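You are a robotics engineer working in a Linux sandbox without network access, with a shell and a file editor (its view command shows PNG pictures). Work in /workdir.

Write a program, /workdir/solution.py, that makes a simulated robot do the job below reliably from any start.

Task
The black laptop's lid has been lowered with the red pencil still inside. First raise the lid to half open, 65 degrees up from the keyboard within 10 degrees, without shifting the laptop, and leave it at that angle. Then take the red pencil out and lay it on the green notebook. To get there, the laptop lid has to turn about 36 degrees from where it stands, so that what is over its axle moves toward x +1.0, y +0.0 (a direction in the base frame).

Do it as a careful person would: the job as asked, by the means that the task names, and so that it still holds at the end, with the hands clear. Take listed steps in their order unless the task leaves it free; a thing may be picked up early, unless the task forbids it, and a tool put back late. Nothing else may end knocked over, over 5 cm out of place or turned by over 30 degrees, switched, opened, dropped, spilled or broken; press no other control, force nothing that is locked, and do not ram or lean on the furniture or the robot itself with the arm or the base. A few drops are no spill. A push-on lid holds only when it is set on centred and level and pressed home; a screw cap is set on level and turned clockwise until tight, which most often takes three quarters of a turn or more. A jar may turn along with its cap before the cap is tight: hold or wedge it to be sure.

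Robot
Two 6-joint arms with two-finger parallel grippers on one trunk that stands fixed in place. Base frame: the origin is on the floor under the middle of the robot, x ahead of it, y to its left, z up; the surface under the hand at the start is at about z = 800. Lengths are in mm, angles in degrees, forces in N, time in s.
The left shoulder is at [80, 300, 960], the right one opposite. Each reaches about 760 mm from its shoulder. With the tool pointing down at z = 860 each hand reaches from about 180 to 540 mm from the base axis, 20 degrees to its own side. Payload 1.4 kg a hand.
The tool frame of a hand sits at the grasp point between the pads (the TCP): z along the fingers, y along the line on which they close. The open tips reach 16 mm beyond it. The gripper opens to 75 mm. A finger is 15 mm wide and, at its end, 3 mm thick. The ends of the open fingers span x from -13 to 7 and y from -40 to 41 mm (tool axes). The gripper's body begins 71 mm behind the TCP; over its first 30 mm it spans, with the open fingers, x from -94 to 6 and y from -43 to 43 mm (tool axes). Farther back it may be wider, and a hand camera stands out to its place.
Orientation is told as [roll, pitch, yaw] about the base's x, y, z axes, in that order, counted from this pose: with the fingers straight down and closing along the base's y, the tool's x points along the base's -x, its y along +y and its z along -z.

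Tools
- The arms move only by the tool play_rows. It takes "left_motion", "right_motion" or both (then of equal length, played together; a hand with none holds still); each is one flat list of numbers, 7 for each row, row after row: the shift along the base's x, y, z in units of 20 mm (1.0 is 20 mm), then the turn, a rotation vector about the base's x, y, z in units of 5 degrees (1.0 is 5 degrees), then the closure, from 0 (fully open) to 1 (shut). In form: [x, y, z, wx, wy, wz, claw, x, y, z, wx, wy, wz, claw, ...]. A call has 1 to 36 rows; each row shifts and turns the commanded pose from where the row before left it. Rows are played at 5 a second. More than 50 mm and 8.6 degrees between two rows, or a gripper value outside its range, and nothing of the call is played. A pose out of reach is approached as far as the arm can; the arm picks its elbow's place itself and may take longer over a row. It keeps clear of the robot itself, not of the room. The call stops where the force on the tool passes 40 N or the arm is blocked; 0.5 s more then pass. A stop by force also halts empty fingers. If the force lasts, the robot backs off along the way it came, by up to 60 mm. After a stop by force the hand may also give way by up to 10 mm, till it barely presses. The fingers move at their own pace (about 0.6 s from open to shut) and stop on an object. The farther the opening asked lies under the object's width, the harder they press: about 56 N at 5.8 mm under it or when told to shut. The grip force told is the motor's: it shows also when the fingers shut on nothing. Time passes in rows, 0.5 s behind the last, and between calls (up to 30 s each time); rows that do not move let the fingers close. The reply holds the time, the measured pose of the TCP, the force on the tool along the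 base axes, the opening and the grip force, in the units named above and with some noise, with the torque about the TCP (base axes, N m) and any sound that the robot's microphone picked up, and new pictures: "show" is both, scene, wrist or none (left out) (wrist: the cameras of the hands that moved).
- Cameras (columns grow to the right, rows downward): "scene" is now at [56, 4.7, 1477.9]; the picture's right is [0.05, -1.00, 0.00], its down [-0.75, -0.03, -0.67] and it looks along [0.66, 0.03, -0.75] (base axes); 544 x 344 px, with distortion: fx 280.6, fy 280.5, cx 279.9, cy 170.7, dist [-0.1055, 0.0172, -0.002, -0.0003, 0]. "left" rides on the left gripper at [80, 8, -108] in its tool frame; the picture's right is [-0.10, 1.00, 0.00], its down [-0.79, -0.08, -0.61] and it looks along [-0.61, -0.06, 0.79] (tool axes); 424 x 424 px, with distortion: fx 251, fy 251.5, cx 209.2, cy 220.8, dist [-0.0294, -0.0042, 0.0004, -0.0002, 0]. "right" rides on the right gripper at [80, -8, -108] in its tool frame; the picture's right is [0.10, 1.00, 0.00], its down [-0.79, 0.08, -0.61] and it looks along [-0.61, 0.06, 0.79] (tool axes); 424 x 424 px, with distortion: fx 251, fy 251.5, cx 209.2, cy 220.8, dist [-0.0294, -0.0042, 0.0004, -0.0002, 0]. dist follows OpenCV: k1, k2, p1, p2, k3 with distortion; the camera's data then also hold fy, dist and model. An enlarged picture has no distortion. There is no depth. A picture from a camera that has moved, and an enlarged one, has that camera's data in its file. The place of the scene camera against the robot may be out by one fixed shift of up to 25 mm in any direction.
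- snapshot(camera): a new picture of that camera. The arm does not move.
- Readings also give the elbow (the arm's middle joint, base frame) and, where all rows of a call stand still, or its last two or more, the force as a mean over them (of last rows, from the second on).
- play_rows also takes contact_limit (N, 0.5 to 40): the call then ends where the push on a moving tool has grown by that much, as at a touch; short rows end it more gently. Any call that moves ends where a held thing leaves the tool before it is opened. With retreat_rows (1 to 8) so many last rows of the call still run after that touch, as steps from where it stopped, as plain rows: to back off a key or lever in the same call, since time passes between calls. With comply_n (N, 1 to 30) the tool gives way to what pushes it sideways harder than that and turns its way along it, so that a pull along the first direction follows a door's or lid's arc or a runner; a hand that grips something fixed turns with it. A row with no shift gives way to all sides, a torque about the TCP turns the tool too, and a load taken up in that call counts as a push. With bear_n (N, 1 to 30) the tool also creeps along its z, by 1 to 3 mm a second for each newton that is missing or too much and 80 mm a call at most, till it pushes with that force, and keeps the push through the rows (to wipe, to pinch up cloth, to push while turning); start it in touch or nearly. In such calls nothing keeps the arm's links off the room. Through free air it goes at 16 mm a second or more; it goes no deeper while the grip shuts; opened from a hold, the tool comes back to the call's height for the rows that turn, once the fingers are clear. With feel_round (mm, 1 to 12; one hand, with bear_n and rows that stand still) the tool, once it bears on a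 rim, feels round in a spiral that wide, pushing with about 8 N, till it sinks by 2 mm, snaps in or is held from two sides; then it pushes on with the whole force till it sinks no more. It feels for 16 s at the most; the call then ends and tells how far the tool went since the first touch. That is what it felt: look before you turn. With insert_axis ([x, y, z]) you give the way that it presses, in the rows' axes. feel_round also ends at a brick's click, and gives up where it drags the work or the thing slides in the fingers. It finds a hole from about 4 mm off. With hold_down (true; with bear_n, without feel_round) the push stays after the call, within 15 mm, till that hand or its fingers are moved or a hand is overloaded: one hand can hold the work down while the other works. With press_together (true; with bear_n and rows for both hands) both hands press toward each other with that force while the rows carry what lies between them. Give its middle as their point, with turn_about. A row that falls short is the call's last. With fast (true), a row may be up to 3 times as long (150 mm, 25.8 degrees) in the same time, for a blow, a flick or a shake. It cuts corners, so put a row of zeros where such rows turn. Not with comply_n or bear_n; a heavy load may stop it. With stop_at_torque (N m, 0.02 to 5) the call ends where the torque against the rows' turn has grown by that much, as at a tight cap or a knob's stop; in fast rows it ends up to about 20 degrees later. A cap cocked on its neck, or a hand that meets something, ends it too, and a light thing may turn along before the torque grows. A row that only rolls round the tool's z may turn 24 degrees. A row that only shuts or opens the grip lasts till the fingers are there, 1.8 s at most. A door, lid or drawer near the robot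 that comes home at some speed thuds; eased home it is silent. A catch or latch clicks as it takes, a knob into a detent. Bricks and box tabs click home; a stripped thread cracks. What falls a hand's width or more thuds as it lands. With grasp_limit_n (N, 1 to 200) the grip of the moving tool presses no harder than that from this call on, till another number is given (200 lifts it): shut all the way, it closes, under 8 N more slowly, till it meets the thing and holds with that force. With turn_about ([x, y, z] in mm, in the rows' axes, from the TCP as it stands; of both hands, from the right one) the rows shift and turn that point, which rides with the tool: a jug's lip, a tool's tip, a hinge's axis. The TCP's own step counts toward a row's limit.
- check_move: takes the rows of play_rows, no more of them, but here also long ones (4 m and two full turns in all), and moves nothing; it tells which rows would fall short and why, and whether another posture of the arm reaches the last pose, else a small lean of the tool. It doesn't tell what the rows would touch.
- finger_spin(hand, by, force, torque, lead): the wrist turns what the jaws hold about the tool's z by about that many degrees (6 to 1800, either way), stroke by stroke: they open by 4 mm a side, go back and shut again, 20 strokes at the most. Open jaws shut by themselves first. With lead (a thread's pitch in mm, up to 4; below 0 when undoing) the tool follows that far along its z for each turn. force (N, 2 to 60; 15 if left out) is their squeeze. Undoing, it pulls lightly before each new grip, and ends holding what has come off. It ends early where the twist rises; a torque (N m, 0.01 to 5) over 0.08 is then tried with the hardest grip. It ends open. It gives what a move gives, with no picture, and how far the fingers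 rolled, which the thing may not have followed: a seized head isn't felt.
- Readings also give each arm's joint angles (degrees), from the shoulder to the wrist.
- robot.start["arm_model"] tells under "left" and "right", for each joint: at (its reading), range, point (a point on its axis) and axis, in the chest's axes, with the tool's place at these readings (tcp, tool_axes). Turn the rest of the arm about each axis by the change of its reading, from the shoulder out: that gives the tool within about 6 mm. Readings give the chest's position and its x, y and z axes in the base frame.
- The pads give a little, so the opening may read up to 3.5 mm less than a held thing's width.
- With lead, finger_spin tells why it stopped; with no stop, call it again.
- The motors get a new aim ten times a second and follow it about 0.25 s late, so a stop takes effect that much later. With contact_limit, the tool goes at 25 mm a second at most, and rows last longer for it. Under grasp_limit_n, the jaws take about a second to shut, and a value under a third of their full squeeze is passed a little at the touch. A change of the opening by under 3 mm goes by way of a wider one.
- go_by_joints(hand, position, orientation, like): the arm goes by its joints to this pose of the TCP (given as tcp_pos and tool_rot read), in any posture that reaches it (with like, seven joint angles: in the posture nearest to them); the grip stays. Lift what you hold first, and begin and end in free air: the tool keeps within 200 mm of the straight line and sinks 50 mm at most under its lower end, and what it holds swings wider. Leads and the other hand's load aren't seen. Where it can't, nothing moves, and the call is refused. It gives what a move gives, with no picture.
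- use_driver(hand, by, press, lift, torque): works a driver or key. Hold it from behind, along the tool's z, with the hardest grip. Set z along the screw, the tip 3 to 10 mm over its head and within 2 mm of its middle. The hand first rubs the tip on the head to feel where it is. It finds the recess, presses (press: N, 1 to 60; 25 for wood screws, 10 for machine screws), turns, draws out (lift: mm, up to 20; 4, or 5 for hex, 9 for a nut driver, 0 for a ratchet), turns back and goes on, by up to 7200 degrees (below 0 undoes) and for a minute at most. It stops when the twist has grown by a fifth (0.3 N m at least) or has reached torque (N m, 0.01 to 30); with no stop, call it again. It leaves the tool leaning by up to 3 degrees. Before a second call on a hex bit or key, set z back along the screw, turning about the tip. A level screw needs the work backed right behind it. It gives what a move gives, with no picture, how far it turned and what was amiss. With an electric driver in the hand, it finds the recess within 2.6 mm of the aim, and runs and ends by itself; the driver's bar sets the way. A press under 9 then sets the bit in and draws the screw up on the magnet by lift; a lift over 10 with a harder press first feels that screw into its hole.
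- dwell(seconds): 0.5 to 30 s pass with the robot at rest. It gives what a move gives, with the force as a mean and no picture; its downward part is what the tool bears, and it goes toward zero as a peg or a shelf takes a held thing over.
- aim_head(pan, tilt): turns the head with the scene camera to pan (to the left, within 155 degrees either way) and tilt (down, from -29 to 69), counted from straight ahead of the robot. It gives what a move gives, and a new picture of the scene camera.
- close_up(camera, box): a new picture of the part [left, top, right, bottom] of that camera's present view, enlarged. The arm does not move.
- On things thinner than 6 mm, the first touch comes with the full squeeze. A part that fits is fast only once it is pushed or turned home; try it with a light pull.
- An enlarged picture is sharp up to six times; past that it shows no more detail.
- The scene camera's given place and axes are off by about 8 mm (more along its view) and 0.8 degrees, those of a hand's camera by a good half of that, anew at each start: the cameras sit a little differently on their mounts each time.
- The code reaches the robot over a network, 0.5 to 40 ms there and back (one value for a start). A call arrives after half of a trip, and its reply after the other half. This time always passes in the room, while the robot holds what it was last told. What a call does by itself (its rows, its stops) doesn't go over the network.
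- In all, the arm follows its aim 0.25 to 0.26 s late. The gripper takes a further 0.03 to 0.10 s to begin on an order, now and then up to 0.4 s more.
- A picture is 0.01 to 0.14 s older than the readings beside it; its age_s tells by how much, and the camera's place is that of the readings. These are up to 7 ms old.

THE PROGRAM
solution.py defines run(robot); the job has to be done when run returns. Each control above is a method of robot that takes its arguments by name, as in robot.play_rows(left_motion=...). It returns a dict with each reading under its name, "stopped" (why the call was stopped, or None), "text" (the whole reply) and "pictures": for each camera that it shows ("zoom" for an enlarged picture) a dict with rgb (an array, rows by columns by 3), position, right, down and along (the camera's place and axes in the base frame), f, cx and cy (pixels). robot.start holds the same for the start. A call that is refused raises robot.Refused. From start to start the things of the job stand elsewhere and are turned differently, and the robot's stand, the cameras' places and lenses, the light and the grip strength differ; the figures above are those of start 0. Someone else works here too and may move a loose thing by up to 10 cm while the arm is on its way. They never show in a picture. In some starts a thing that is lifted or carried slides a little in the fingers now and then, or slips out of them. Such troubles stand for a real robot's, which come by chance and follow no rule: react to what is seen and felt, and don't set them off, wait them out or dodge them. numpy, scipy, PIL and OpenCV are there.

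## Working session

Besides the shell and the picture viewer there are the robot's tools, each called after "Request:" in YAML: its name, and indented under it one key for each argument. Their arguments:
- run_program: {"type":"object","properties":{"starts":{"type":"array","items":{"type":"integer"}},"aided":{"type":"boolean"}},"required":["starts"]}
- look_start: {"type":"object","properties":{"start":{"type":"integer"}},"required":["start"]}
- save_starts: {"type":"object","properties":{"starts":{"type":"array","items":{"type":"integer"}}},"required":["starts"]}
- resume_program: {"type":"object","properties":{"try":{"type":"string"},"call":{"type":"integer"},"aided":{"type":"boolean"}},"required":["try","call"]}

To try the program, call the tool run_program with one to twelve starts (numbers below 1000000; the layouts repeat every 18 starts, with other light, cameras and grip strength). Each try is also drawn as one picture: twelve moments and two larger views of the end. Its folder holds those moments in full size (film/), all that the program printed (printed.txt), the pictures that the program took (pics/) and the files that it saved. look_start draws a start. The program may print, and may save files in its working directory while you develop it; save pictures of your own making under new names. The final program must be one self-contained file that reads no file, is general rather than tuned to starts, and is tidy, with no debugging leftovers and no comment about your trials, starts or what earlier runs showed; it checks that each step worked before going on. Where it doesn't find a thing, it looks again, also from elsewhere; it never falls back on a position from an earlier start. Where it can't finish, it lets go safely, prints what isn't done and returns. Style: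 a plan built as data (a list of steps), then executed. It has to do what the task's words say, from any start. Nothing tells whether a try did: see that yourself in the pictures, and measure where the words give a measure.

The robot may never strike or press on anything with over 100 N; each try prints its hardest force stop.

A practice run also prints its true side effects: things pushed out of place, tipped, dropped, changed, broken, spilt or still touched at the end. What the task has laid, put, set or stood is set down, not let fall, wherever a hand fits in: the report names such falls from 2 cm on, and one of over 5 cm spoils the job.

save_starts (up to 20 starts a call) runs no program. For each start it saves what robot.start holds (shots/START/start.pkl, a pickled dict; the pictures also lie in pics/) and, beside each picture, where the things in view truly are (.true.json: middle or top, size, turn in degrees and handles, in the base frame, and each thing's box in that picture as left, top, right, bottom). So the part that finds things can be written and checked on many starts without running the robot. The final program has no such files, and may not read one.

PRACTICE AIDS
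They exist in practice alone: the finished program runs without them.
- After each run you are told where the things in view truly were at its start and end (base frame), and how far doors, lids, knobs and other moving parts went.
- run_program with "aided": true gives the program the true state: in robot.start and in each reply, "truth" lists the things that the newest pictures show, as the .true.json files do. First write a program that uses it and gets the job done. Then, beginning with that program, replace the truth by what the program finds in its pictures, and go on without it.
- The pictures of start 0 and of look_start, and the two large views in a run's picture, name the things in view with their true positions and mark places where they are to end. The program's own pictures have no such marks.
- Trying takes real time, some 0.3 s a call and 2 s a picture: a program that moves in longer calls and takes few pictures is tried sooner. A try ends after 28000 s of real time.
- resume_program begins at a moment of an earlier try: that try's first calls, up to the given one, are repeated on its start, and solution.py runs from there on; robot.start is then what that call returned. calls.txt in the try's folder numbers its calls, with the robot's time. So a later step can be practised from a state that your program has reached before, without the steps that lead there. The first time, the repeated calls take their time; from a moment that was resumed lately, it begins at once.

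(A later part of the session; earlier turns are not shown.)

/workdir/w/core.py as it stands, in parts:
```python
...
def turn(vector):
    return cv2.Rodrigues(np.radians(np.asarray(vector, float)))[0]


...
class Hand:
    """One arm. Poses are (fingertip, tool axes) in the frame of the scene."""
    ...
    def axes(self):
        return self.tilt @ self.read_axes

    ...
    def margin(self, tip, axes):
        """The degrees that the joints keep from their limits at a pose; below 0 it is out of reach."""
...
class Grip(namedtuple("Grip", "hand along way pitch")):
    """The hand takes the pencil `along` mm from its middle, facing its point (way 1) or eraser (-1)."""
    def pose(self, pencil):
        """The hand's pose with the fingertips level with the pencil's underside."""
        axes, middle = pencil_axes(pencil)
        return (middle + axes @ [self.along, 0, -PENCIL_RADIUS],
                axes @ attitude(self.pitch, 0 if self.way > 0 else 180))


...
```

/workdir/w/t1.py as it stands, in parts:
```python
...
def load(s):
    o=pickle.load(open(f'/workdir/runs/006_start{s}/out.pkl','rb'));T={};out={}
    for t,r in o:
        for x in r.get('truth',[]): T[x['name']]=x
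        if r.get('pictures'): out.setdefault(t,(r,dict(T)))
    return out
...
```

Request:
run_program:
  starts: [20,22,24,27,28,31,32,33,34,35]

```text
start 20: the program ran to its end; ended at 127 s after 80 calls; force stops 0; side effects: none; picture: runs/009_start20/film.png
truly, at the start (base frame, mm): laptop lid middle [567.0, -160.0, 897.0], turned to 29.2 degrees (shut 0.0, open 130.0); pencil middle [479.0, -88.0, 834.0], turned 0.0 degrees; notebook middle [477.0, 209.0, 806.0], turned 85.0 degrees; touchpad menu button middle [442.0, -184.0, 831.0], slid to -0.0 (shut 0.0, open 1.0); touchpad click button middle [442.0, -136.0, 830.0], slid to -0.0 (shut 0.0, open 1.0); touchpad middle [479.0, -160.0, 830.0], slid to -0.0 (shut 0.0, open 0.0); right arrow key middle [530.0, -311.0, 831.0], slid to -0.0 (shut 0.0, open 2.0); down arrow key middle [530.0, -291.0, 831.0], slid to -0.0 (shut 0.0, open 2.0); left arrow key middle [530.0, -272.0, 831.0], slid to -0.0 (shut 0.0, open 2.0); second control key middle [530.0, -251.0, 831.0], slid to -0.0 (shut 0.0, open 2.0); menu key middle [530.0, -229.0, 831.0], slid to -0.0 (shut 0.0, open 2.0); second alt key middle [530.0, -209.0, 830.0], slid to -0.0 (shut 0.0, open 2.0); end key middle [550.0, -311.0, 831.0], slid to -0.0 (shut 0.0, open 2.0); up arrow key middle [550.0, -291.0, 831.0], slid to -0.0 (shut 0.0, open 2.0); second shift key middle [550.0, -265.0, 831.0], slid to -0.0 (shut 0.0, open 2.0); slash key middle [550.0, -239.0, 831.0], slid to -0.0 (shut 0.0, open 2.0)
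truly, at the end (base frame, mm): laptop lid middle [625.0, -159.0, 944.0], turned to 64.5 degrees (shut 0.0, open 130.0); pencil middle [476.0, 211.0, 817.0], turned -5.0 degrees; notebook middle [477.0, 209.0, 806.0], turned 85.0 degrees; right arrow key middle [530.0, -311.0, 831.0], slid to -0.0 (shut 0.0, open 2.0); down arrow key middle [530.0, -291.0, 831.0], slid to -0.0 (shut 0.0, open 2.0); touchpad menu button middle [442.0, -184.0, 831.0], slid to -0.0 (shut 0.0, open 1.0); end key middle [550.0, -311.0, 831.0], slid to -0.0 (shut 0.0, open 2.0); left arrow key middle [530.0, -272.0, 831.0], slid to -0.0 (shut 0.0, open 2.0); up arrow key middle [550.0, -291.0, 831.0], slid to -0.0 (shut 0.0, open 2.0); second control key middle [530.0, -251.0, 831.0], slid to -0.0 (shut 0.0, open 2.0); page down key middle [569.0, -311.0, 831.0], slid to -0.0 (shut 0.0, open 2.0); second shift key middle [550.0, -265.0, 831.0], slid to -0.0 (shut 0.0, open 2.0); menu key middle [530.0, -229.0, 831.0], slid to -0.0 (shut 0.0, open 2.0); enter key middle [569.0, -280.0, 831.0], slid to -0.0 (shut 0.0, open 2.0); page up key middle [588.0, -311.0, 831.0], slid to -0.0 (shut 0.0, open 2.0); slash key middle [550.0, -239.0, 831.0], slid to -0.0 (shut 0.0, open 2.0)
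truly, parts that move: laptop lid turns from 0 (shut) to 130 (open) degrees: 29.2 at the start, 29.2 to 64.7 on the way, 64.5 at the end; touchpad menu button slides from 0 (shut) to 1 (open) mm: -0 at the start, -0 to -0 on the way, -0 at the end; touchpad click button slides from 0 (shut) to 1 (open) mm: -0 at the start, -0 to -0 on the way, -0 at the end; touchpad slides from 0 (shut) to 0 (open) mm: -0 at the start, -0 to -0 on the way, -0 at the end; right arrow key slides from 0 (shut) to 2 (open) mm: -0 at the start, -0 to -0 on the way, -0 at the end; down arrow key slides from 0 (shut) to 2 (open) mm: -0 at the start, -0 to -0 on the way, -0 at the end; left arrow key slides from 0 (shut) to 2 (open) mm: -0 at the start, -0 to -0 on the way, -0 at the end; second control key slides from 0 (shut) to 2 (open) mm: -0 at the start, -0 to -0 on the way, -0 at the end
Done: the lid stands at 64 degrees and the pencil lies on the notebook.

start 22: the program ran to its end; ended at 129 s after 78 calls; force stops 0; side effects: none; picture: runs/009_start22/film.png
truly, at the start (base frame, mm): laptop lid middle [567.0, -160.0, 897.0], turned to 29.2 degrees (shut 0.0, open 130.0); pencil middle [479.0, -88.0, 834.0], turned 0.0 degrees; notebook middle [422.0, 179.0, 806.0], turned 85.0 degrees; touchpad menu button middle [442.0, -184.0, 831.0], slid to -0.0 (shut 0.0, open 1.0); touchpad click button middle [442.0, -136.0, 830.0], slid to -0.0 (shut 0.0, open 1.0); touchpad middle [479.0, -160.0, 830.0], slid to -0.0 (shut 0.0, open 0.0); down arrow key middle [530.0, -291.0, 831.0], slid to -0.0 (shut 0.0, open 2.0); right arrow key middle [530.0, -311.0, 831.0], slid to -0.0 (shut 0.0, open 2.0); left arrow key middle [530.0, -272.0, 831.0], slid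 to -0.0 (shut 0.0, open 2.0); second control key middle [530.0, -251.0, 831.0], slid to -0.0 (shut 0.0, open 2.0); menu key middle [530.0, -229.0, 831.0], slid to -0.0 (shut 0.0, open 2.0); second alt key middle [530.0, -209.0, 830.0], slid to -0.0 (shut 0.0, open 2.0); up arrow key middle [550.0, -291.0, 831.0], slid to -0.0 (shut 0.0, open 2.0); end key middle [550.0, -311.0, 831.0], slid to -0.0 (shut 0.0, open 2.0); second shift key middle [550.0, -265.0, 831.0], slid to -0.0 (shut 0.0, open 2.0); slash key middle [550.0, -239.0, 831.0], slid to -0.0 (shut 0.0, open 2.0)
truly, at the end (base frame, mm): laptop lid middle [624.0, -159.0, 943.0], turned to 64.1 degrees (shut 0.0, open 130.0); pencil middle [416.0, 184.0, 817.0], turned -5.0 degrees; notebook middle [422.0, 179.0, 806.0], turned 85.0 degrees; right arrow key middle [530.0, -311.0, 831.0], slid to -0.0 (shut 0.0, open 2.0); down arrow key middle [530.0, -291.0, 831.0], slid to -0.0 (shut 0.0, open 2.0); touchpad menu button middle [442.0, -184.0, 831.0], slid to -0.0 (shut 0.0, open 1.0); end key middle [550.0, -311.0, 831.0], slid to -0.0 (shut 0.0, open 2.0); left arrow key middle [530.0, -272.0, 831.0], slid to -0.0 (shut 0.0, open 2.0); up arrow key middle [550.0, -291.0, 831.0], slid to -0.0 (shut 0.0, open 2.0); second control key middle [530.0, -251.0, 831.0], slid to -0.0 (shut 0.0, open 2.0); page down key middle [569.0, -311.0, 831.0], slid to -0.0 (shut 0.0, open 2.0); second shift key middle [550.0, -265.0, 831.0], slid to -0.0 (shut 0.0, open 2.0); menu key middle [530.0, -229.0, 831.0], slid to -0.0 (shut 0.0, open 2.0); enter key middle [569.0, -280.0, 831.0], slid to -0.0 (shut 0.0, open 2.0); page up key middle [588.0, -311.0, 831.0], slid to -0.0 (shut 0.0, open 2.0); memory card middle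 [610.0, -394.0, 821.0], turned 0.0 degrees
truly, parts that move: laptop lid turns from 0 (shut) to 130 (open) degrees: 29.2 at the start, 29.2 to 64.2 on the way, 64.1 at the end; touchpad menu button slides from 0 (shut) to 1 (open) mm: -0 at the start, -0 to -0 on the way, -0 at the end; touchpad click button slides from 0 (shut) to 1 (open) mm: -0 at the start, -0 to -0 on the way, -0 at the end; touchpad slides from 0 (shut) to 0 (open) mm: -0 at the start, -0 to -0 on the way, -0 at the end; down arrow key slides from 0 (shut) to 2 (open) mm: -0 at the start, -0 to -0 on the way, -0 at the end; right arrow key slides from 0 (shut) to 2 (open) mm: -0 at the start, -0 to -0 on the way, -0 at the end; left arrow key slides from 0 (shut) to 2 (open) mm: -0 at the start, -0 to -0 on the way, -0 at the end; second control key slides from 0 (shut) to 2 (open) mm: -0 at the start, -0 to -0 on the way, -0 at the end
Done: the lid stands at 64 degrees and the pencil lies on the notebook.

start 24: the program ran to its end; ended at 131 s after 82 calls; force stops 0; side effects: none; picture: runs/009_start24/film.png
truly, at the start (base frame, mm): laptop lid middle [567.0, -210.0, 896.0], turned to 29.0 degrees (shut 0.0, open 130.0); pencil middle [480.0, -138.0, 834.0], turned 0.0 degrees; notebook middle [445.0, 146.0, 806.0], turned 86.0 degrees; touchpad menu button middle [442.0, -234.0, 831.0], slid to -0.0 (shut 0.0, open 1.0); touchpad click button middle [442.0, -186.0, 830.0], slid to -0.0 (shut 0.0, open 1.0); touchpad middle [479.0, -210.0, 830.0], slid to -0.0 (shut 0.0, open 0.0); second control key middle [530.0, -301.0, 831.0], slid to -0.0 (shut 0.0, open 2.0); menu key middle [530.0, -279.0, 831.0], slid to -0.0 (shut 0.0, open 2.0); left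 arrow key middle [530.0, -322.0, 831.0], slid to -0.0 (shut 0.0, open 2.0); second alt key middle [530.0, -259.0, 830.0], slid to -0.0 (shut 0.0, open 2.0); down arrow key middle [530.0, -341.0, 831.0], slid to -0.0 (shut 0.0, open 2.0); right arrow key middle [530.0, -361.0, 831.0], slid to -0.0 (shut 0.0, open 2.0); slash key middle [550.0, -289.0, 831.0], slid to -0.0 (shut 0.0, open 2.0); second shift key middle [550.0, -315.0, 831.0], slid to -0.0 (shut 0.0, open 2.0); full stop key middle [550.0, -270.0, 831.0], slid to -0.0 (shut 0.0, open 2.0); space bar middle [530.0, -198.0, 830.0], slid to -0.0 (shut 0.0, open 2.0)
truly, at the end (base frame, mm): laptop lid middle [624.0, -209.0, 943.0], turned to 63.7 degrees (shut 0.0, open 130.0); pencil middle [440.0, 149.0, 817.0], turned -5.0 degrees; notebook middle [445.0, 146.0, 806.0], turned 86.0 degrees; touchpad menu button middle [442.0, -234.0, 831.0], slid to -0.0 (shut 0.0, open 1.0); right arrow key middle [530.0, -361.0, 831.0], slid to -0.0 (shut 0.0, open 2.0); down arrow key middle [530.0, -341.0, 831.0], slid to -0.0 (shut 0.0, open 2.0); left arrow key middle [530.0, -322.0, 831.0], slid to -0.0 (shut 0.0, open 2.0); end key middle [550.0, -361.0, 831.0], slid to -0.0 (shut 0.0, open 2.0); second control key middle [530.0, -301.0, 831.0], slid to -0.0 (shut 0.0, open 2.0); up arrow key middle [550.0, -341.0, 831.0], slid to -0.0 (shut 0.0, open 2.0); touchpad click button middle [442.0, -185.0, 830.0], slid to -0.0 (shut 0.0, open 1.0); second shift key middle [550.0, -315.0, 831.0], slid to -0.0 (shut 0.0, open 2.0); menu key middle [530.0, -279.0, 831.0], slid to -0.0 (shut 0.0, open 2.0); page down key middle [569.0, -361.0, 831.0], slid to -0.0 (shut 0.0, open 2.0); touchpad middle [479.0, -210.0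, 830.0], slid to -0.0 (shut 0.0, open 0.0); second alt key middle [530.0, -259.0, 830.0], slid to -0.0 (shut 0.0, open 2.0)
truly, parts that move: laptop lid turns from 0 (shut) to 130 (open) degrees: 29 at the start, 29 to 63.9 on the way, 63.7 at the end; touchpad menu button slides from 0 (shut) to 1 (open) mm: -0 at the start, -0 to -0 on the way, -0 at the end; touchpad click button slides from 0 (shut) to 1 (open) mm: -0 at the start, -0 to -0 on the way, -0 at the end; touchpad slides from 0 (shut) to 0 (open) mm: -0 at the start, -0 to -0 on the way, -0 at the end; second control key slides from 0 (shut) to 2 (open) mm: -0 at the start, -0 to -0 on the way, -0 at the end; menu key slides from 0 (shut) to 2 (open) mm: -0 at the start, -0 to -0 on the way, -0 at the end; left arrow key slides from 0 (shut) to 2 (open) mm: -0 at the start, -0 to -0 on the way, -0 at the end; second alt key slides from 0 (shut) to 2 (open) mm: -0 at the start, -0 to -0 on the way, -0 at the end
Done: the lid stands at 64 degrees and the pencil lies on the notebook.

start 27: the program ran to its end; ended at 125 s after 78 calls; force stops 0; side effects: none; picture: runs/009_start27/film.png
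truly, at the start (base frame, mm): laptop lid middle [567.0, -160.0, 896.0], turned to 29.0 degrees (shut 0.0, open 130.0); pencil middle [480.0, -88.0, 834.0], turned 0.0 degrees; notebook middle [440.0, 200.0, 806.0], turned -72.0 degrees; touchpad menu button middle [442.0, -184.0, 831.0], slid to -0.0 (shut 0.0, open 1.0); touchpad click button middle [442.0, -136.0, 830.0], slid to -0.0 (shut 0.0, open 1.0); right arrow key middle [530.0, -311.0, 831.0], slid to -0.0 (shut 0.0, open 2.0); down arrow key middle [530.0, -291.0, 831.0], slid to -0.0 (shut 0.0, open 2.0); touchpad middle [479.0, -160.0, 830.0], slid to -0.0 (shut 0.0, open 0.0); left arrow key middle [530.0, -272.0, 831.0], slid to -0.0 (shut 0.0, open 2.0); second control key middle [530.0, -251.0, 831.0], slid to -0.0 (shut 0.0, open 2.0); menu key middle [530.0, -229.0, 831.0], slid to -0.0 (shut 0.0, open 2.0); second alt key middle [530.0, -209.0, 830.0], slid to -0.0 (shut 0.0, open 2.0); end key middle [550.0, -311.0, 831.0], slid to -0.0 (shut 0.0, open 2.0); up arrow key middle [550.0, -291.0, 831.0], slid to -0.0 (shut 0.0, open 2.0); second shift key middle [550.0, -265.0, 831.0], slid to -0.0 (shut 0.0, open 2.0); slash key middle [550.0, -239.0, 831.0], slid to -0.0 (shut 0.0, open 2.0)
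truly, at the end (base frame, mm): laptop lid middle [625.0, -159.0, 944.0], turned to 64.7 degrees (shut 0.0, open 130.0); pencil middle [444.0, 198.0, 817.0], turned 18.0 degrees; notebook middle [440.0, 200.0, 806.0], turned -72.0 degrees; right arrow key middle [530.0, -311.0, 831.0], slid to -0.0 (shut 0.0, open 2.0); down arrow key middle [530.0, -291.0, 831.0], slid to -0.0 (shut 0.0, open 2.0); touchpad menu button middle [442.0, -184.0, 831.0], slid to -0.0 (shut 0.0, open 1.0); end key middle [550.0, -311.0, 831.0], slid to -0.0 (shut 0.0, open 2.0); left arrow key middle [530.0, -272.0, 831.0], slid to -0.0 (shut 0.0, open 2.0); up arrow key middle [550.0, -291.0, 831.0], slid to -0.0 (shut 0.0, open 2.0); second control key middle [530.0, -251.0, 831.0], slid to -0.0 (shut 0.0, open 2.0); page down key middle [569.0, -311.0, 831.0], slid to -0.0 (shut 0.0, open 2.0); second shift key middle [550.0, -265.0, 831.0], slid to -0.0 (shut 0.0, open 2.0); menu key middle [530.0, -229.0, 831.0], slid to -0.0 (shut 0.0, open 2.0); memory card middle [610.0, -394.0, 821.0], turned 0.0 degrees; enter key middle [569.0, -280.0, 831.0], slid to -0.0 (shut 0.0, open 2.0); page up key middle [588.0, -311.0, 831.0], slid to -0.0 (shut 0.0, open 2.0)
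truly, parts that move: laptop lid turns from 0 (shut) to 130 (open) degrees: 29 at the start, 29 to 64.8 on the way, 64.7 at the end; touchpad menu button slides from 0 (shut) to 1 (open) mm: -0 at the start, -0 to -0 on the way, -0 at the end; touchpad click button slides from 0 (shut) to 1 (open) mm: -0 at the start, -0 to -0 on the way, -0 at the end; right arrow key slides from 0 (shut) to 2 (open) mm: -0 at the start, -0 to -0 on the way, -0 at the end; down arrow key slides from 0 (shut) to 2 (open) mm: -0 at the start, -0 to -0 on the way, -0 at the end; touchpad slides from 0 (shut) to 0 (open) mm: -0 at the start, -0 to -0 on the way, -0 at the end; left arrow key slides from 0 (shut) to 2 (open) mm: -0 at the start, -0 to -0 on the way, -0 at the end; second control key slides from 0 (shut) to 2 (open) mm: -0 at the start, -0 to -0 on the way, -0 at the end
Done: the lid stands at 65 degrees and the pencil lies on the notebook.

start 28: the program ran to its end; ended at 124 s after 74 calls; force stops 0; side effects: none; picture: runs/009_start28/film.png
truly, at the start (base frame, mm): laptop lid middle [517.0, -160.0, 897.0], turned to 29.2 degrees (shut 0.0, open 130.0); pencil middle [429.0, -88.0, 834.0], turned 0.0 degrees; notebook middle [434.0, 169.0, 806.0], turned -96.0 degrees; touchpad menu button middle [392.0, -184.0, 831.0], slid to -0.0 (shut 0.0, open 1.0); right arrow key middle [480.0, -311.0, 831.0], slid to -0.0 (shut 0.0, open 2.0); down arrow key middle [480.0, -291.0, 831.0], slid to -0.0 (shut 0.0, open 2.0); left arrow key middle [480.0, -272.0, 831.0], slid to -0.0 (shut 0.0, open 2.0); second control key middle [480.0, -251.0, 831.0], slid to -0.0 (shut 0.0, open 2.0); touchpad click button middle [392.0, -136.0, 830.0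], slid to -0.0 (shut 0.0, open 1.0); touchpad middle [429.0, -160.0, 830.0], slid to -0.0 (shut 0.0, open 0.0); menu key middle [480.0, -229.0, 831.0], slid to -0.0 (shut 0.0, open 2.0); up arrow key middle [500.0, -291.0, 831.0], slid to -0.0 (shut 0.0, open 2.0); second alt key middle [480.0, -209.0, 830.0], slid to -0.0 (shut 0.0, open 2.0); second shift key middle [500.0, -265.0, 831.0], slid to -0.0 (shut 0.0, open 2.0); slash key middle [500.0, -239.0, 831.0], slid to -0.0 (shut 0.0, open 2.0); full stop key middle [500.0, -220.0, 831.0], slid to -0.0 (shut 0.0, open 2.0)
truly, at the end (base frame, mm): laptop lid middle [574.0, -159.0, 943.0], turned to 64.0 degrees (shut 0.0, open 130.0); pencil middle [429.0, 168.0, 817.0], turned -6.0 degrees; notebook middle [434.0, 169.0, 806.0], turned -96.0 degrees; right arrow key middle [480.0, -311.0, 831.0], slid to -0.0 (shut 0.0, open 2.0); down arrow key middle [480.0, -291.0, 831.0], slid to -0.0 (shut 0.0, open 2.0); end key middle [500.0, -311.0, 831.0], slid to -0.0 (shut 0.0, open 2.0); left arrow key middle [480.0, -272.0, 831.0], slid to -0.0 (shut 0.0, open 2.0); touchpad menu button middle [392.0, -184.0, 831.0], slid to -0.0 (shut 0.0, open 1.0); up arrow key middle [500.0, -291.0, 831.0], slid to -0.0 (shut 0.0, open 2.0); page down key middle [519.0, -311.0, 831.0], slid to -0.0 (shut 0.0, open 2.0); second control key middle [480.0, -251.0, 831.0], slid to -0.0 (shut 0.0, open 2.0); second shift key middle [500.0, -265.0, 831.0], slid to -0.0 (shut 0.0, open 2.0); memory card middle [560.0, -394.0, 821.0], turned 0.0 degrees; menu key middle [480.0, -229.0, 831.0], slid to -0.0 (shut 0.0, open 2.0); enter key middle [519.0, -280.0, 831.0], slid to -0.0 (shut 0.0, open 2.0); page up key middle [538.0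, -311.0, 831.0], slid to -0.0 (shut 0.0, open 2.0)
truly, parts that move: laptop lid turns from 0 (shut) to 130 (open) degrees: 29.2 at the start, 29.2 to 64.1 on the way, 64 at the end; touchpad menu button slides from 0 (shut) to 1 (open) mm: -0 at the start, -0 to -0 on the way, -0 at the end; right arrow key slides from 0 (shut) to 2 (open) mm: -0 at the start, -0 to -0 on the way, -0 at the end; down arrow key slides from 0 (shut) to 2 (open) mm: -0 at the start, -0 to -0 on the way, -0 at the end; left arrow key slides from 0 (shut) to 2 (open) mm: -0 at the start, -0 to -0 on the way, -0 at the end; second control key slides from 0 (shut) to 2 (open) mm: -0 at the start, -0 to -0 on the way, -0 at the end; touchpad click button slides from 0 (shut) to 1 (open) mm: -0 at the start, -0 to -0 on the way, -0 at the end; touchpad slides from 0 (shut) to 0 (open) mm: -0 at the start, -0 to -0 on the way, -0 at the end
Done: the lid stands at 64 degrees and the pencil lies on the notebook.

start 31: the program ran to its end; ended at 125 s after 76 calls; force stops 0; side effects: none; picture: runs/009_start31/film.png
truly, at the start (base frame, mm): laptop lid middle [567.0, -160.0, 897.0], turned to 29.2 degrees (shut 0.0, open 130.0); pencil middle [479.0, -88.0, 834.0], turned 0.0 degrees; notebook middle [470.0, 184.0, 806.0], turned -96.0 degrees; touchpad menu button middle [442.0, -184.0, 831.0], slid to -0.0 (shut 0.0, open 1.0); touchpad click button middle [442.0, -136.0, 830.0], slid to -0.0 (shut 0.0, open 1.0); right arrow key middle [530.0, -311.0, 831.0], slid to -0.0 (shut 0.0, open 2.0); down arrow key middle [530.0, -291.0, 831.0], slid to -0.0 (shut 0.0, open 2.0); touchpad middle [479.0, -160.0, 830.0], slid to -0.0 (shut 0.0, open 0.0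); left arrow key middle [530.0, -272.0, 831.0], slid to -0.0 (shut 0.0, open 2.0); second control key middle [530.0, -251.0, 831.0], slid to -0.0 (shut 0.0, open 2.0); menu key middle [530.0, -229.0, 831.0], slid to -0.0 (shut 0.0, open 2.0); second alt key middle [530.0, -209.0, 830.0], slid to -0.0 (shut 0.0, open 2.0); second shift key middle [550.0, -265.0, 831.0], slid to -0.0 (shut 0.0, open 2.0); space bar middle [530.0, -148.0, 830.0], slid to -0.0 (shut 0.0, open 2.0); flat usb plug middle [495.0, 46.0, 818.0], turned 180.0 degrees; laptop middle [549.0, -160.0, 817.0], turned -90.0 degrees
truly, at the end (base frame, mm): laptop lid middle [625.0, -159.0, 943.0], turned to 64.2 degrees (shut 0.0, open 130.0); pencil middle [466.0, 184.0, 817.0], turned -5.0 degrees; notebook middle [470.0, 184.0, 806.0], turned -96.0 degrees; right arrow key middle [530.0, -311.0, 831.0], slid to -0.0 (shut 0.0, open 2.0); down arrow key middle [530.0, -291.0, 831.0], slid to -0.0 (shut 0.0, open 2.0); touchpad menu button middle [442.0, -184.0, 831.0], slid to -0.0 (shut 0.0, open 1.0); end key middle [550.0, -311.0, 831.0], slid to -0.0 (shut 0.0, open 2.0); left arrow key middle [530.0, -272.0, 831.0], slid to -0.0 (shut 0.0, open 2.0); up arrow key middle [550.0, -291.0, 831.0], slid to -0.0 (shut 0.0, open 2.0); second control key middle [530.0, -251.0, 831.0], slid to -0.0 (shut 0.0, open 2.0); page down key middle [569.0, -311.0, 831.0], slid to -0.0 (shut 0.0, open 2.0); second shift key middle [550.0, -265.0, 831.0], slid to -0.0 (shut 0.0, open 2.0); menu key middle [530.0, -229.0, 831.0], slid to -0.0 (shut 0.0, open 2.0); enter key middle [569.0, -280.0, 831.0], slid to -0.0 (shut 0.0, open 2.0); memory card middle [610.0, -394.0, 821.0], turned 0.0 degrees; page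 up key middle [588.0, -311.0, 831.0], slid to -0.0 (shut 0.0, open 2.0)
truly, parts that move: laptop lid turns from 0 (shut) to 130 (open) degrees: 29.2 at the start, 29.2 to 64.3 on the way, 64.2 at the end; touchpad menu button slides from 0 (shut) to 1 (open) mm: -0 at the start, -0 to -0 on the way, -0 at the end; touchpad click button slides from 0 (shut) to 1 (open) mm: -0 at the start, -0 to -0 on the way, -0 at the end; right arrow key slides from 0 (shut) to 2 (open) mm: -0 at the start, -0 to -0 on the way, -0 at the end; down arrow key slides from 0 (shut) to 2 (open) mm: -0 at the start, -0 to -0 on the way, -0 at the end; touchpad slides from 0 (shut) to 0 (open) mm: -0 at the start, -0 to -0 on the way, -0 at the end; left arrow key slides from 0 (shut) to 2 (open) mm: -0 at the start, -0 to -0 on the way, -0 at the end; second control key slides from 0 (shut) to 2 (open) mm: -0 at the start, -0 to -0 on the way, -0 at the end
Done: the lid stands at 64 degrees and the pencil lies on the notebook.

start 32: the program ran to its end; ended at 132 s after 82 calls; force stops 0; side effects: none; picture: runs/009_start32/film.png
truly, at the start (base frame, mm): laptop lid middle [567.0, -160.0, 897.0], turned to 29.2 degrees (shut 0.0, open 130.0); pencil middle [479.0, -88.0, 834.0], turned 0.0 degrees; notebook middle [474.0, 164.0, 806.0], turned -89.0 degrees; touchpad menu button middle [442.0, -184.0, 831.0], slid to -0.0 (shut 0.0, open 1.0); touchpad click button middle [442.0, -136.0, 830.0], slid to -0.0 (shut 0.0, open 1.0); right arrow key middle [530.0, -311.0, 831.0], slid to -0.0 (shut 0.0, open 2.0); down arrow key middle [530.0, -291.0, 831.0], slid to -0.0 (shut 0.0, open 2.0); touchpad middle [479.0, -160.0, 830.0], slid to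 -0.0 (shut 0.0, open 0.0); left arrow key middle [530.0, -272.0, 831.0], slid to -0.0 (shut 0.0, open 2.0); second control key middle [530.0, -251.0, 831.0], slid to -0.0 (shut 0.0, open 2.0); menu key middle [530.0, -229.0, 831.0], slid to -0.0 (shut 0.0, open 2.0); second alt key middle [530.0, -209.0, 830.0], slid to -0.0 (shut 0.0, open 2.0); up arrow key middle [550.0, -291.0, 831.0], slid to -0.0 (shut 0.0, open 2.0); second shift key middle [550.0, -265.0, 831.0], slid to -0.0 (shut 0.0, open 2.0); slash key middle [550.0, -239.0, 831.0], slid to -0.0 (shut 0.0, open 2.0); full stop key middle [550.0, -220.0, 831.0], slid to -0.0 (shut 0.0, open 2.0)
truly, at the end (base frame, mm): laptop lid middle [626.0, -159.0, 944.0], turned to 64.7 degrees (shut 0.0, open 130.0); pencil middle [466.0, 162.0, 817.0], turned 0.0 degrees; notebook middle [474.0, 164.0, 806.0], turned -89.0 degrees; right arrow key middle [530.0, -311.0, 831.0], slid to -0.0 (shut 0.0, open 2.0); down arrow key middle [530.0, -291.0, 831.0], slid to -0.0 (shut 0.0, open 2.0); end key middle [550.0, -311.0, 831.0], slid to -0.0 (shut 0.0, open 2.0); left arrow key middle [530.0, -272.0, 831.0], slid to -0.0 (shut 0.0, open 2.0); touchpad menu button middle [442.0, -184.0, 831.0], slid to -0.0 (shut 0.0, open 1.0); up arrow key middle [550.0, -291.0, 831.0], slid to -0.0 (shut 0.0, open 2.0); page down key middle [569.0, -311.0, 831.0], slid to -0.0 (shut 0.0, open 2.0); second control key middle [530.0, -251.0, 831.0], slid to -0.0 (shut 0.0, open 2.0); second shift key middle [550.0, -265.0, 831.0], slid to -0.0 (shut 0.0, open 2.0); memory card middle [610.0, -394.0, 821.0], turned 0.0 degrees; menu key middle [530.0, -229.0, 831.0], slid to -0.0 (shut 0.0, open 2.0); enter key middle [569.0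, -280.0, 831.0], slid to -0.0 (shut 0.0, open 2.0); card reader middle [610.0, -375.0, 821.0], turned 0.0 degrees
truly, parts that move: laptop lid turns from 0 (shut) to 130 (open) degrees: 29.2 at the start, 29.2 to 64.9 on the way, 64.7 at the end; touchpad menu button slides from 0 (shut) to 1 (open) mm: -0 at the start, -0 to -0 on the way, -0 at the end; touchpad click button slides from 0 (shut) to 1 (open) mm: -0 at the start, -0 to -0 on the way, -0 at the end; right arrow key slides from 0 (shut) to 2 (open) mm: -0 at the start, -0 to -0 on the way, -0 at the end; down arrow key slides from 0 (shut) to 2 (open) mm: -0 at the start, -0 to -0 on the way, -0 at the end; touchpad slides from 0 (shut) to 0 (open) mm: -0 at the start, -0 to -0 on the way, -0 at the end; left arrow key slides from 0 (shut) to 2 (open) mm: -0 at the start, -0 to -0 on the way, -0 at the end; second control key slides from 0 (shut) to 2 (open) mm: -0 at the start, -0 to -0 on the way, -0 at the end
Done: the lid stands at 65 degrees and the pencil lies on the notebook.

start 33: the program ran to its end; ended at 211 s after 122 calls; force stops 0; side effects: none; picture: runs/009_start33/film.png
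truly, at the start (base frame, mm): laptop lid middle [567.0, -210.0, 896.0], turned to 29.0 degrees (shut 0.0, open 130.0); pencil middle [480.0, -138.0, 834.0], turned 0.0 degrees; notebook middle [421.0, 129.0, 806.0], turned 88.0 degrees; touchpad menu button middle [442.0, -234.0, 831.0], slid to -0.0 (shut 0.0, open 1.0); touchpad click button middle [442.0, -186.0, 830.0], slid to -0.0 (shut 0.0, open 1.0); touchpad middle [479.0, -210.0, 830.0], slid to -0.0 (shut 0.0, open 0.0); second control key middle [530.0, -301.0, 831.0], slid to -0.0 (shut 0.0, open 2.0); menu key middle [530.0, -279.0, 831.0], slid to -0.0 (shut 0.0, open 2.0); left arrow key middle [530.0, -322.0, 831.0], slid to -0.0 (shut 0.0, open 2.0); down arrow key middle [530.0, -341.0, 831.0], slid to -0.0 (shut 0.0, open 2.0); second alt key middle [530.0, -259.0, 830.0], slid to -0.0 (shut 0.0, open 2.0); right arrow key middle [530.0, -361.0, 831.0], slid to -0.0 (shut 0.0, open 2.0); slash key middle [550.0, -289.0, 831.0], slid to -0.0 (shut 0.0, open 2.0); second shift key middle [550.0, -315.0, 831.0], slid to -0.0 (shut 0.0, open 2.0); full stop key middle [550.0, -270.0, 831.0], slid to -0.0 (shut 0.0, open 2.0); space bar middle [530.0, -198.0, 830.0], slid to -0.0 (shut 0.0, open 2.0)
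truly, at the end (base frame, mm): laptop lid middle [624.0, -210.0, 944.0], turned to 63.9 degrees (shut 0.0, open 130.0); pencil middle [480.0, -138.0, 834.0], turned 0.0 degrees; notebook middle [421.0, 129.0, 806.0], turned 88.0 degrees; touchpad menu button middle [442.0, -234.0, 831.0], slid to -0.0 (shut 0.0, open 1.0); right arrow key middle [530.0, -361.0, 831.0], slid to -0.0 (shut 0.0, open 2.0); down arrow key middle [530.0, -341.0, 831.0], slid to -0.0 (shut 0.0, open 2.0); left arrow key middle [530.0, -322.0, 831.0], slid to -0.0 (shut 0.0, open 2.0); end key middle [550.0, -361.0, 831.0], slid to -0.0 (shut 0.0, open 2.0); up arrow key middle [550.0, -342.0, 831.0], slid to -0.0 (shut 0.0, open 2.0); second control key middle [530.0, -301.0, 831.0], slid to -0.0 (shut 0.0, open 2.0); second shift key middle [550.0, -315.0, 831.0], slid to -0.0 (shut 0.0, open 2.0); page down key middle [569.0, -361.0, 831.0], slid to -0.0 (shut 0.0, open 2.0); menu key middle [530.0, -279.0, 831.0], slid to -0.0 (shut 0.0, open 2.0); touchpad click button middle [442.0, -186.0, 830.0], slid to -0.0 (shut 0.0, open 1.0); touchpad middle [479.0, -210.0, 830.0], slid to -0.0 (shut 0.0, open 0.0); enter key middle [569.0, -330.0, 831.0], slid to -0.0 (shut 0.0, open 2.0)
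truly, parts that move: laptop lid turns from 0 (shut) to 130 (open) degrees: 29 at the start, 29 to 63.9 on the way, 63.9 at the end; touchpad menu button slides from 0 (shut) to 1 (open) mm: -0 at the start, -0 to -0 on the way, -0 at the end; touchpad click button slides from 0 (shut) to 1 (open) mm: -0 at the start, -0 to -0 on the way, -0 at the end; touchpad slides from 0 (shut) to 0 (open) mm: -0 at the start, -0 to -0 on the way, -0 at the end; second control key slides from 0 (shut) to 2 (open) mm: -0 at the start, -0 to -0 on the way, -0 at the end; menu key slides from 0 (shut) to 2 (open) mm: -0 at the start, -0 to -0 on the way, -0 at the end; left arrow key slides from 0 (shut) to 2 (open) mm: -0 at the start, -0 to -0 on the way, -0 at the end; down arrow key slides from 0 (shut) to 2 (open) mm: -0 at the start, -0 to -0 on the way, -0 at the end
Could not take the pencil: the left hand ends 40 mm from its aim.
Could not take the pencil: the left hand ends 43 mm from its aim.
Could not take the pencil: the left hand ends 41 mm from its aim.
Could not take the pencil: the left hand ends 41 mm from its aim.
Could not take the pencil: the left hand ends 42 mm from its aim.
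Could not take the pencil: the left hand ends 39 mm from its aim.
Could not take the pencil: the left hand ends 43 mm from its aim.
Could not take the pencil: the left hand ends 43 mm from its aim.
Could not take the pencil: the left hand ends 42 mm from its aim.
Not done: take the pencil; lay the pencil on the notebook; check the pencil; check the laptop.

start 34: the program ran to its end; ended at 128 s after 80 calls; force stops 0; side effects: none; picture: runs/009_start34/film.png
truly, at the start (base frame, mm): laptop lid middle [517.0, -210.0, 897.0], turned to 29.2 degrees (shut 0.0, open 130.0); pencil middle [429.0, -138.0, 834.0], turned 0.0 degrees; notebook middle [437.0, 152.0, 806.0], turned 75.0 degrees; touchpad menu button middle [392.0, -234.0, 831.0], slid to -0.0 (shut 0.0, open 1.0); touchpad click button middle [392.0, -186.0, 830.0], slid to -0.0 (shut 0.0, open 1.0); touchpad middle [429.0, -210.0, 830.0], slid to -0.0 (shut 0.0, open 0.0); second control key middle [480.0, -301.0, 831.0], slid to -0.0 (shut 0.0, open 2.0); left arrow key middle [480.0, -322.0, 831.0], slid to -0.0 (shut 0.0, open 2.0); menu key middle [480.0, -279.0, 831.0], slid to -0.0 (shut 0.0, open 2.0); down arrow key middle [480.0, -341.0, 831.0], slid to -0.0 (shut 0.0, open 2.0); second alt key middle [480.0, -259.0, 830.0], slid to -0.0 (shut 0.0, open 2.0); right arrow key middle [480.0, -361.0, 831.0], slid to -0.0 (shut 0.0, open 2.0); slash key middle [500.0, -289.0, 831.0], slid to -0.0 (shut 0.0, open 2.0); second shift key middle [500.0, -315.0, 831.0], slid to -0.0 (shut 0.0, open 2.0); full stop key middle [500.0, -270.0, 831.0], slid to -0.0 (shut 0.0, open 2.0); up arrow key middle [500.0, -341.0, 831.0], slid to -0.0 (shut 0.0, open 2.0)
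truly, at the end (base frame, mm): laptop lid middle [575.0, -209.0, 944.0], turned to 64.3 degrees (shut 0.0, open 130.0); pencil middle [441.0, 155.0, 817.0], turned -15.0 degrees; notebook middle [437.0, 152.0, 806.0], turned 75.0 degrees; right arrow key middle [480.0, -361.0, 831.0], slid to -0.0 (shut 0.0, open 2.0); touchpad menu button middle [392.0, -234.0, 831.0], slid to -0.0 (shut 0.0, open 1.0); down arrow key middle [480.0, -341.0, 831.0], slid to -0.0 (shut 0.0, open 2.0); left arrow key middle [480.0, -322.0, 831.0], slid to -0.0 (shut 0.0, open 2.0); end key middle [500.0, -361.0, 831.0], slid to -0.0 (shut 0.0, open 2.0); up arrow key middle [500.0, -341.0, 831.0], slid to -0.0 (shut 0.0, open 2.0); second control key middle [480.0, -301.0, 831.0], slid to -0.0 (shut 0.0, open 2.0); second shift key middle [500.0, -315.0, 831.0], slid to -0.0 (shut 0.0, open 2.0); page down key middle [519.0, -361.0, 831.0], slid to -0.0 (shut 0.0, open 2.0); menu key middle [480.0, -279.0, 831.0], slid to -0.0 (shut 0.0, open 2.0); touchpad click button middle [392.0, -186.0, 830.0], slid to -0.0 (shut 0.0, open 1.0); touchpad middle [429.0, -210.0, 830.0], slid to -0.0 (shut 0.0, open 0.0); enter key middle [519.0, -330.0, 831.0], slid to -0.0 (shut 0.0, open 2.0)
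truly, parts that move: laptop lid turns from 0 (shut) to 130 (open) degrees: 29.2 at the start, 29.2 to 64.4 on the way, 64.3 at the end; touchpad menu button slides from 0 (shut) to 1 (open) mm: -0 at the start, -0 to -0 on the way, -0 at the end; touchpad click button slides from 0 (shut) to 1 (open) mm: -0 at the start, -0 to -0 on the way, -0 at the end; touchpad slides from 0 (shut) to 0 (open) mm: -0 at the start, -0 to -0 on the way, -0 at the end; second control key slides from 0 (shut) to 2 (open) mm: -0 at the start, -0 to -0 on the way, -0 at the end; left arrow key slides from 0 (shut) to 2 (open) mm: -0 at the start, -0 to -0 on the way, -0 at the end; menu key slides from 0 (shut) to 2 (open) mm: -0 at the start, -0 to -0 on the way, -0 at the end; down arrow key slides from 0 (shut) to 2 (open) mm: -0 at the start, -0 to -0 on the way, -0 at the end
Done: the lid stands at 64 degrees and the pencil lies on the notebook.

start 35: the program ran to its end; ended at 125 s after 77 calls; force stops 0; side effects: none; picture: runs/009_start35/film.png
truly, at the start (base frame, mm): laptop lid middle [567.0, -160.0, 896.0], turned to 29.0 degrees (shut 0.0, open 130.0); pencil middle [480.0, -88.0, 834.0], turned 0.0 degrees; notebook middle [447.0, 192.0, 806.0], turned -77.0 degrees; touchpad menu button middle [442.0, -184.0, 831.0], slid to -0.0 (shut 0.0, open 1.0); touchpad click button middle [442.0, -136.0, 830.0], slid to -0.0 (shut 0.0, open 1.0); right arrow key middle [530.0, -311.0, 831.0], slid to -0.0 (shut 0.0, open 2.0); down arrow key middle [530.0, -291.0, 831.0], slid to -0.0 (shut 0.0, open 2.0); touchpad middle [479.0, -160.0, 830.0], slid to -0.0 (shut 0.0, open 0.0); left arrow key middle [530.0, -272.0, 831.0], slid to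 -0.0 (shut 0.0, open 2.0); second control key middle [530.0, -251.0, 831.0], slid to -0.0 (shut 0.0, open 2.0); menu key middle [530.0, -229.0, 831.0], slid to -0.0 (shut 0.0, open 2.0); second alt key middle [530.0, -209.0, 830.0], slid to -0.0 (shut 0.0, open 2.0); end key middle [550.0, -311.0, 831.0], slid to -0.0 (shut 0.0, open 2.0); up arrow key middle [550.0, -291.0, 831.0], slid to -0.0 (shut 0.0, open 2.0); second shift key middle [550.0, -265.0, 831.0], slid to -0.0 (shut 0.0, open 2.0); slash key middle [550.0, -239.0, 831.0], slid to -0.0 (shut 0.0, open 2.0)
truly, at the end (base frame, mm): laptop lid middle [624.0, -159.0, 943.0], turned to 64.0 degrees (shut 0.0, open 130.0); pencil middle [444.0, 187.0, 817.0], turned 14.0 degrees; notebook middle [447.0, 192.0, 806.0], turned -77.0 degrees; right arrow key middle [530.0, -311.0, 831.0], slid to -0.0 (shut 0.0, open 2.0); down arrow key middle [530.0, -291.0, 831.0], slid to -0.0 (shut 0.0, open 2.0); touchpad menu button middle [442.0, -184.0, 831.0], slid to -0.0 (shut 0.0, open 1.0); end key middle [550.0, -311.0, 831.0], slid to -0.0 (shut 0.0, open 2.0); left arrow key middle [530.0, -272.0, 831.0], slid to -0.0 (shut 0.0, open 2.0); up arrow key middle [550.0, -291.0, 831.0], slid to -0.0 (shut 0.0, open 2.0); second control key middle [530.0, -251.0, 831.0], slid to -0.0 (shut 0.0, open 2.0); page down key middle [569.0, -311.0, 831.0], slid to -0.0 (shut 0.0, open 2.0); second shift key middle [550.0, -265.0, 831.0], slid to -0.0 (shut 0.0, open 2.0); menu key middle [530.0, -229.0, 831.0], slid to -0.0 (shut 0.0, open 2.0); enter key middle [569.0, -280.0, 831.0], slid to -0.0 (shut 0.0, open 2.0); memory card middle [610.0, -394.0, 821.0], turned 0.0 degrees; page up key middle [588.0, -311.0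, 831.0], slid to -0.0 (shut 0.0, open 2.0)
truly, parts that move: laptop lid turns from 0 (shut) to 130 (open) degrees: 29 at the start, 29 to 64.2 on the way, 64 at the end; touchpad menu button slides from 0 (shut) to 1 (open) mm: -0 at the start, -0 to -0 on the way, -0 at the end; touchpad click button slides from 0 (shut) to 1 (open) mm: -0 at the start, -0 to -0 on the way, -0 at the end; right arrow key slides from 0 (shut) to 2 (open) mm: -0 at the start, -0 to -0 on the way, -0 at the end; down arrow key slides from 0 (shut) to 2 (open) mm: -0 at the start, -0 to -0 on the way, -0 at the end; touchpad slides from 0 (shut) to 0 (open) mm: -0 at the start, -0 to -0 on the way, -0 at the end; left arrow key slides from 0 (shut) to 2 (open) mm: -0 at the start, -0 to -0 on the way, -0 at the end; second control key slides from 0 (shut) to 2 (open) mm: -0 at the start, -0 to -0 on the way, -0 at the end
Done: the lid stands at 64 degrees and the pencil lies on the notebook.
```

```bash
cd /workdir; python3 w/sum.py 009
```

```text
== 009_start20 Done: the lid stands at 64 degrees and the pencil lies on the notebook.
  lid [49.0, 61.7, 64.5] G ['left (-8, 1, 42)'] fing [0.95, 0.87, 0.9, 0.91]
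  reg 9:r81/92(4.3,23) 10:r87/52(2.8,8) 20:t74/16/73/74/83(0.7,23) 21:t69/46/73/78/6(1.1,5) 22:t78/16/69/72/0(0.3,2) 23:l77/60/60(1.4,5)
   take 42.1 37.1 35.0 35.2 33.6 33.4 33.3 33.1 32.9 |    set 26.0 22.0 19.9 18.0 15.4 15.1 14.7 | op ['6.1']
== 009_start22 Done: the lid stands at 64 degrees and the pencil lies on the notebook.
  lid [46.8, 60.8, 64.1] G ['left (-8, 1, 42)'] fing [0.96, 0.93, 0.95, 0.94]
  reg 9:r94/94(2.0,22) 10:r93/89(0.4,10) 20:t71/50/79/59/32(1.9,4) 21:t81/38/80/68/0(0.6,1) 22:t76/55/73/75/0(0.1,1) 23:l78/54/75(1.8,3)
   take 41.2 38.9 36.3 35.0 34.9 34.8 34.5 34.4 |    set 26.5 23.7 20.9 18.3 16.5 15.2 14.9 14.7 | op ['6.2']
== 009_start24 Done: the lid stands at 64 degrees and the pencil lies on the notebook.
  lid [46.0, 60.1, 64.0] G ['left (-8, 1, 42)'] fing [0.95, 0.91, 0.95, 0.89]
  reg 9:r92/96(2.7,11) 10:r90/74(1.3,3) 20:t91/61/83/86/96(3.9,30) 21:t82/20/76/96/0(1.1,5) 22:t73/38/71/100/0(0.3,2) 23:l89/59/90(2.0,5)
   take 39.4 36.2 37.8 40.7 38.0 36.2 33.6 33.5 33.3 33.2 33.0 |    set 22.8 20.1 18.3 16.9 14.9 14.2 | op ['6.1']
== 009_start27 Done: the lid stands at 65 degrees and the pencil lies on the notebook.
  lid [48.3, 60.4, 64.7] G ['left (-8, 1, 42)'] fing [0.93, 0.88, 0.96, 0.87]
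  reg 9:r91/88(1.8,19) 10:r90/71(1.6,6) 20:t82/44/75/92/88(1.3,19) 21:t77/50/66/94/0(1.5,6) 22:t75/55/63/89/0(0.3,2) 23:l79/48/75(1.3,8)
   take 41.1 37.9 36.8 35.1 33.3 33.1 33.0 33.0 32.9 |    set 23.7 22.1 19.8 17.1 15.0 14.4 | op ['5.7']
== 009_start28 Done: the lid stands at 64 degrees and the pencil lies on the notebook.
  lid [48.2, 60.1, 64.0] G ['left (-8, 1, 42)'] fing [0.99, 0.93, 0.99, 0.96]
  reg 9:r91/91(2.7,18) 10:r88/68(0.9,8) 20:t83/61/85/89/41(4.6,15) 21:t82/61/81/95/45(0.4,3) 22:t84/55/79/95/20(0.2,1) 23:l92/77/92(2.9,9)
   take 42.1 39.8 37.9 34.9 34.7 34.7 34.6 34.5 |    set 22.8 19.5 17.7 16.9 16.4 | op ['6.2']
== 009_start31 Done: the lid stands at 64 degrees and the pencil lies on the notebook.
  lid [47.2, 59.9, 63.9] G ['left (-8, 1, 42)'] fing [0.99, 0.89, 1.0, 0.93]
  reg 9:r98/95(4.6,12) 10:r90/72(3.1,7) 20:t83/50/84/89/40(2.2,4) 21:t80/46/81/82/20(0.7,1) 22:t76/55/78/78/0(0.1,1) 23:l81/59/92(0.2,3)
   take 40.2 37.8 36.9 35.3 35.4 35.3 35.1 35.2 |    set 25.9 22.1 21.1 18.3 16.8 15.8 15.3 | op ['6.3']
== 009_start32 Done: the lid stands at 65 degrees and the pencil lies on the notebook.
  lid [48.2, 61.8, 64.8] G ['left (-8, 1, 42)'] fing [0.85, 0.9, 0.99, 0.94]
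  reg 9:r91/93(4.4,16) 10:r92/87(1.3,8) 20:t79/72/88/80/69(5.2,15) 21:t75/50/87/95/60(0.7,2) 22:t76/38/81/97/20(0.3,1) 23:l89/61/89(1.6,8)
   take 42.3 39.3 36.7 35.1 35.2 35.1 35.0 34.8 |    set 23.1 19.8 17.5 16.4 15.9 15.4 | op ['6.2']
== 009_start33 Could not take the pencil: the left hand ends 40 mm from its aim. | Could not take the pencil: the left hand ends 43 mm from its aim. | Could not take the pencil: the left hand ends 41 mm from its aim. | Could not take the pencil: the left hand ends 41 mm from its aim. | Could not take the pencil: the left hand ends 42 mm from its aim. | Could not take the pencil: the left hand ends 39 mm from its aim. | Could not take the pencil: the left hand ends 43 mm from its aim. | Could not take the pencil: the left hand ends 43 mm from its aim. | Could not take the pencil: the left hand ends 42 mm from
  lid [46.5, 60.6, 63.9] G ['left (-8, 1, 42)', 'left (-8, 1, 42)', 'left (-8, 1, 42)', 'left (-8, 1, 42)', 'left (-8, 1, 42)', 'left (-8, 1, 42)', 'left (-8, 1, 42)', 'left (-8, 1, 42)', 'left (-8, 1, 42)'] fing [0.98, 0.9, 0.89, 0.91]
  reg 9:r84/93(1.5,9) 10:r91/78(0.8,7)
   take  |    set  | op ['23.6', '23.6', '23.6', '23.6']
== 009_start34 Done: the lid stands at 64 degrees and the pencil lies on the notebook.
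  lid [46.1, 60.0, 64.4] G ['left (-8, 1, 42)'] fing [0.96, 0.95, 0.93, 0.95]
  reg 9:r97/97(4.5,10) 10:r91/71(1.9,14) 20:t83/55/79/93/81(4.5,17) 21:t81/55/80/96/38(1.5,9) 22:t84/61/75/92/13(0.5,1) 23:l82/62/93(0.9,4)
   take 43.3 41.1 40.5 35.7 33.3 33.2 33.2 33.0 32.9 |    set 25.8 22.7 20.7 18.4 16.7 15.1 14.5 14.5 | op ['5.9']
== 009_start35 Done: the lid stands at 64 degrees and the pencil lies on the notebook.
  lid [47.0, 60.3, 64.0] G ['left (-8, 1, 42)'] fing [1.0, 0.87, 0.96, 0.94]
  reg 9:r90/93(4.0,4) 10:r92/72(3.3,4) 20:t76/55/80/90/78(2.2,18) 21:t83/44/81/94/0(1.0,5) 22:t78/50/74/95/0(0.1,1) 23:l89/51/79(1.3,3)
   take 45.4 37.6 37.6 35.6 34.9 34.8 34.7 34.5 |    set 24.2 21.5 19.5 16.7 15.6 15.3 | op ['6.1']
```

```bash
cd /workdir; grep -h "take_pencil\|^G" runs/009_start33/log.txt | head -6| sed 's/  */ /g' | cut -c1-200; grep -h "go<take_pencil" runs/009_start24/log.txt | head -4| sed 's/  */ /g' | cut -c1-200; cat > w/t2.py <<'E'
import sys,pickle;sys.path.insert(0,'w')
from core import *
class Rb: start=pickle.load(open('shots/15/start.pkl','rb'))
h=Hand(Rb,'left');g=Grip(h,-8,1,42);tip,axes=g.pose((480,-138,0,835,0))
for back,height,st in((70,140,12),(70,140,0),(90,130,6),(100,130,8),(20,60,0),(30,60,0),(0,22,0),(0,0,0)):
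    print(back,height,st,round(h.margin(tip-back*X+height*Z,axes@turn(st*Y)),1))
E
python3 w/t2.py
```

```text
G left (-8, 1, 42) {'laptop': array([ 662.3, -202.4, 0.7]), 'lid': array([63.8]), 'notebook': array([409.5, 135.6, 88.5]), 'pencil': array([ 472. , -132.6, 0.4, 835. , 0. ])}
P l open_to<take_pencil 63.9 cmd [0. 0. 0.] got [1.6 0.7 1.7] tip [213.2 473.8 957.1] rpy [ 0.1 -0.7 25. ] F [ 1. 0.8 -0.6] op 23.6 
P l go<take_pencil 67.2 cmd [ 172.7 -609.7 15.2] got [ 168.2 -566.5 15.2] tip [381.4 -92.7 972.2] rpy [ -1. -28.4 2.2] F [-1.1 3.1 -0.3] op 23.6 
P l go<take_pencil 67.9 cmd [ 12.1 -40.6 -1.3] got [-0.2 -1.6 0.4] tip [381.3 -94.2 972.6] rpy [ -1.2 -28.5 2.2] F [-0.6 0.3 0. ] op 23.6 
P l go<take_pencil 68.6 cmd [ 12.3 -39.1 -1.7] got [ 0.5 -0.6 -1.2] tip [381.8 -94.8 971.4] rpy [ -1.2 -28.5 2.3] F [-1.2 0.7 1.1] op 23.6 
G left (-8, 1, 42) {'laptop': array([ 662.3, -202.4, 0.7]), 'lid': array([63.8]), 'notebook': array([409.4, 135.6, 88.5]), 'pencil': array([ 471.8, -132.5, 0.4, 835. , 0. ])}
P l go<take_pencil 68.0 cmd [ 171.3 -605.1 15.5] got [ 177.8 -579.9 25.9] tip [ 389.4 -114.1 982.7] rpy [ -5.8 -31. 4.2] F [-2.5 4.2 -0.7] op 24.3 
P l go<take_pencil 68.8 cmd [ 2. -23.8 -11.6] got [ 0.1 -1.8 -16.1] tip [ 389.5 -115.9 966.6] rpy [ -4.3 -30.2 3.4] F [ 0.3 0.9 -2.9] op 24.3 
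P l go<take_pencil 69.5 cmd [ 1.6 -21.6 4.4] got [ 0.8 -1.4 2.8] tip [ 390.3 -117.3 969.5] rpy [ -4.9 -30.5 3.7] F [ 1.2 -1.2 -1.1] op 24.3 
P l go<take_pencil 72.7 cmd [ 43.5 -40.3 -61. ] got [ 35.8 -22.9 -62.4] tip [ 430.4 -116.8 888.9] rpy [ 4.5 -39.9 -1.7] F [ 2.1 -3. 1.3] op 24.3 
70 140 12 -20.0
70 140 0 -4.5
90 130 6 -6.8
100 130 8 -7.6
20 60 0 17.0
30 60 0 22.5
0 22 0 18.2
0 0 0 23.8
```

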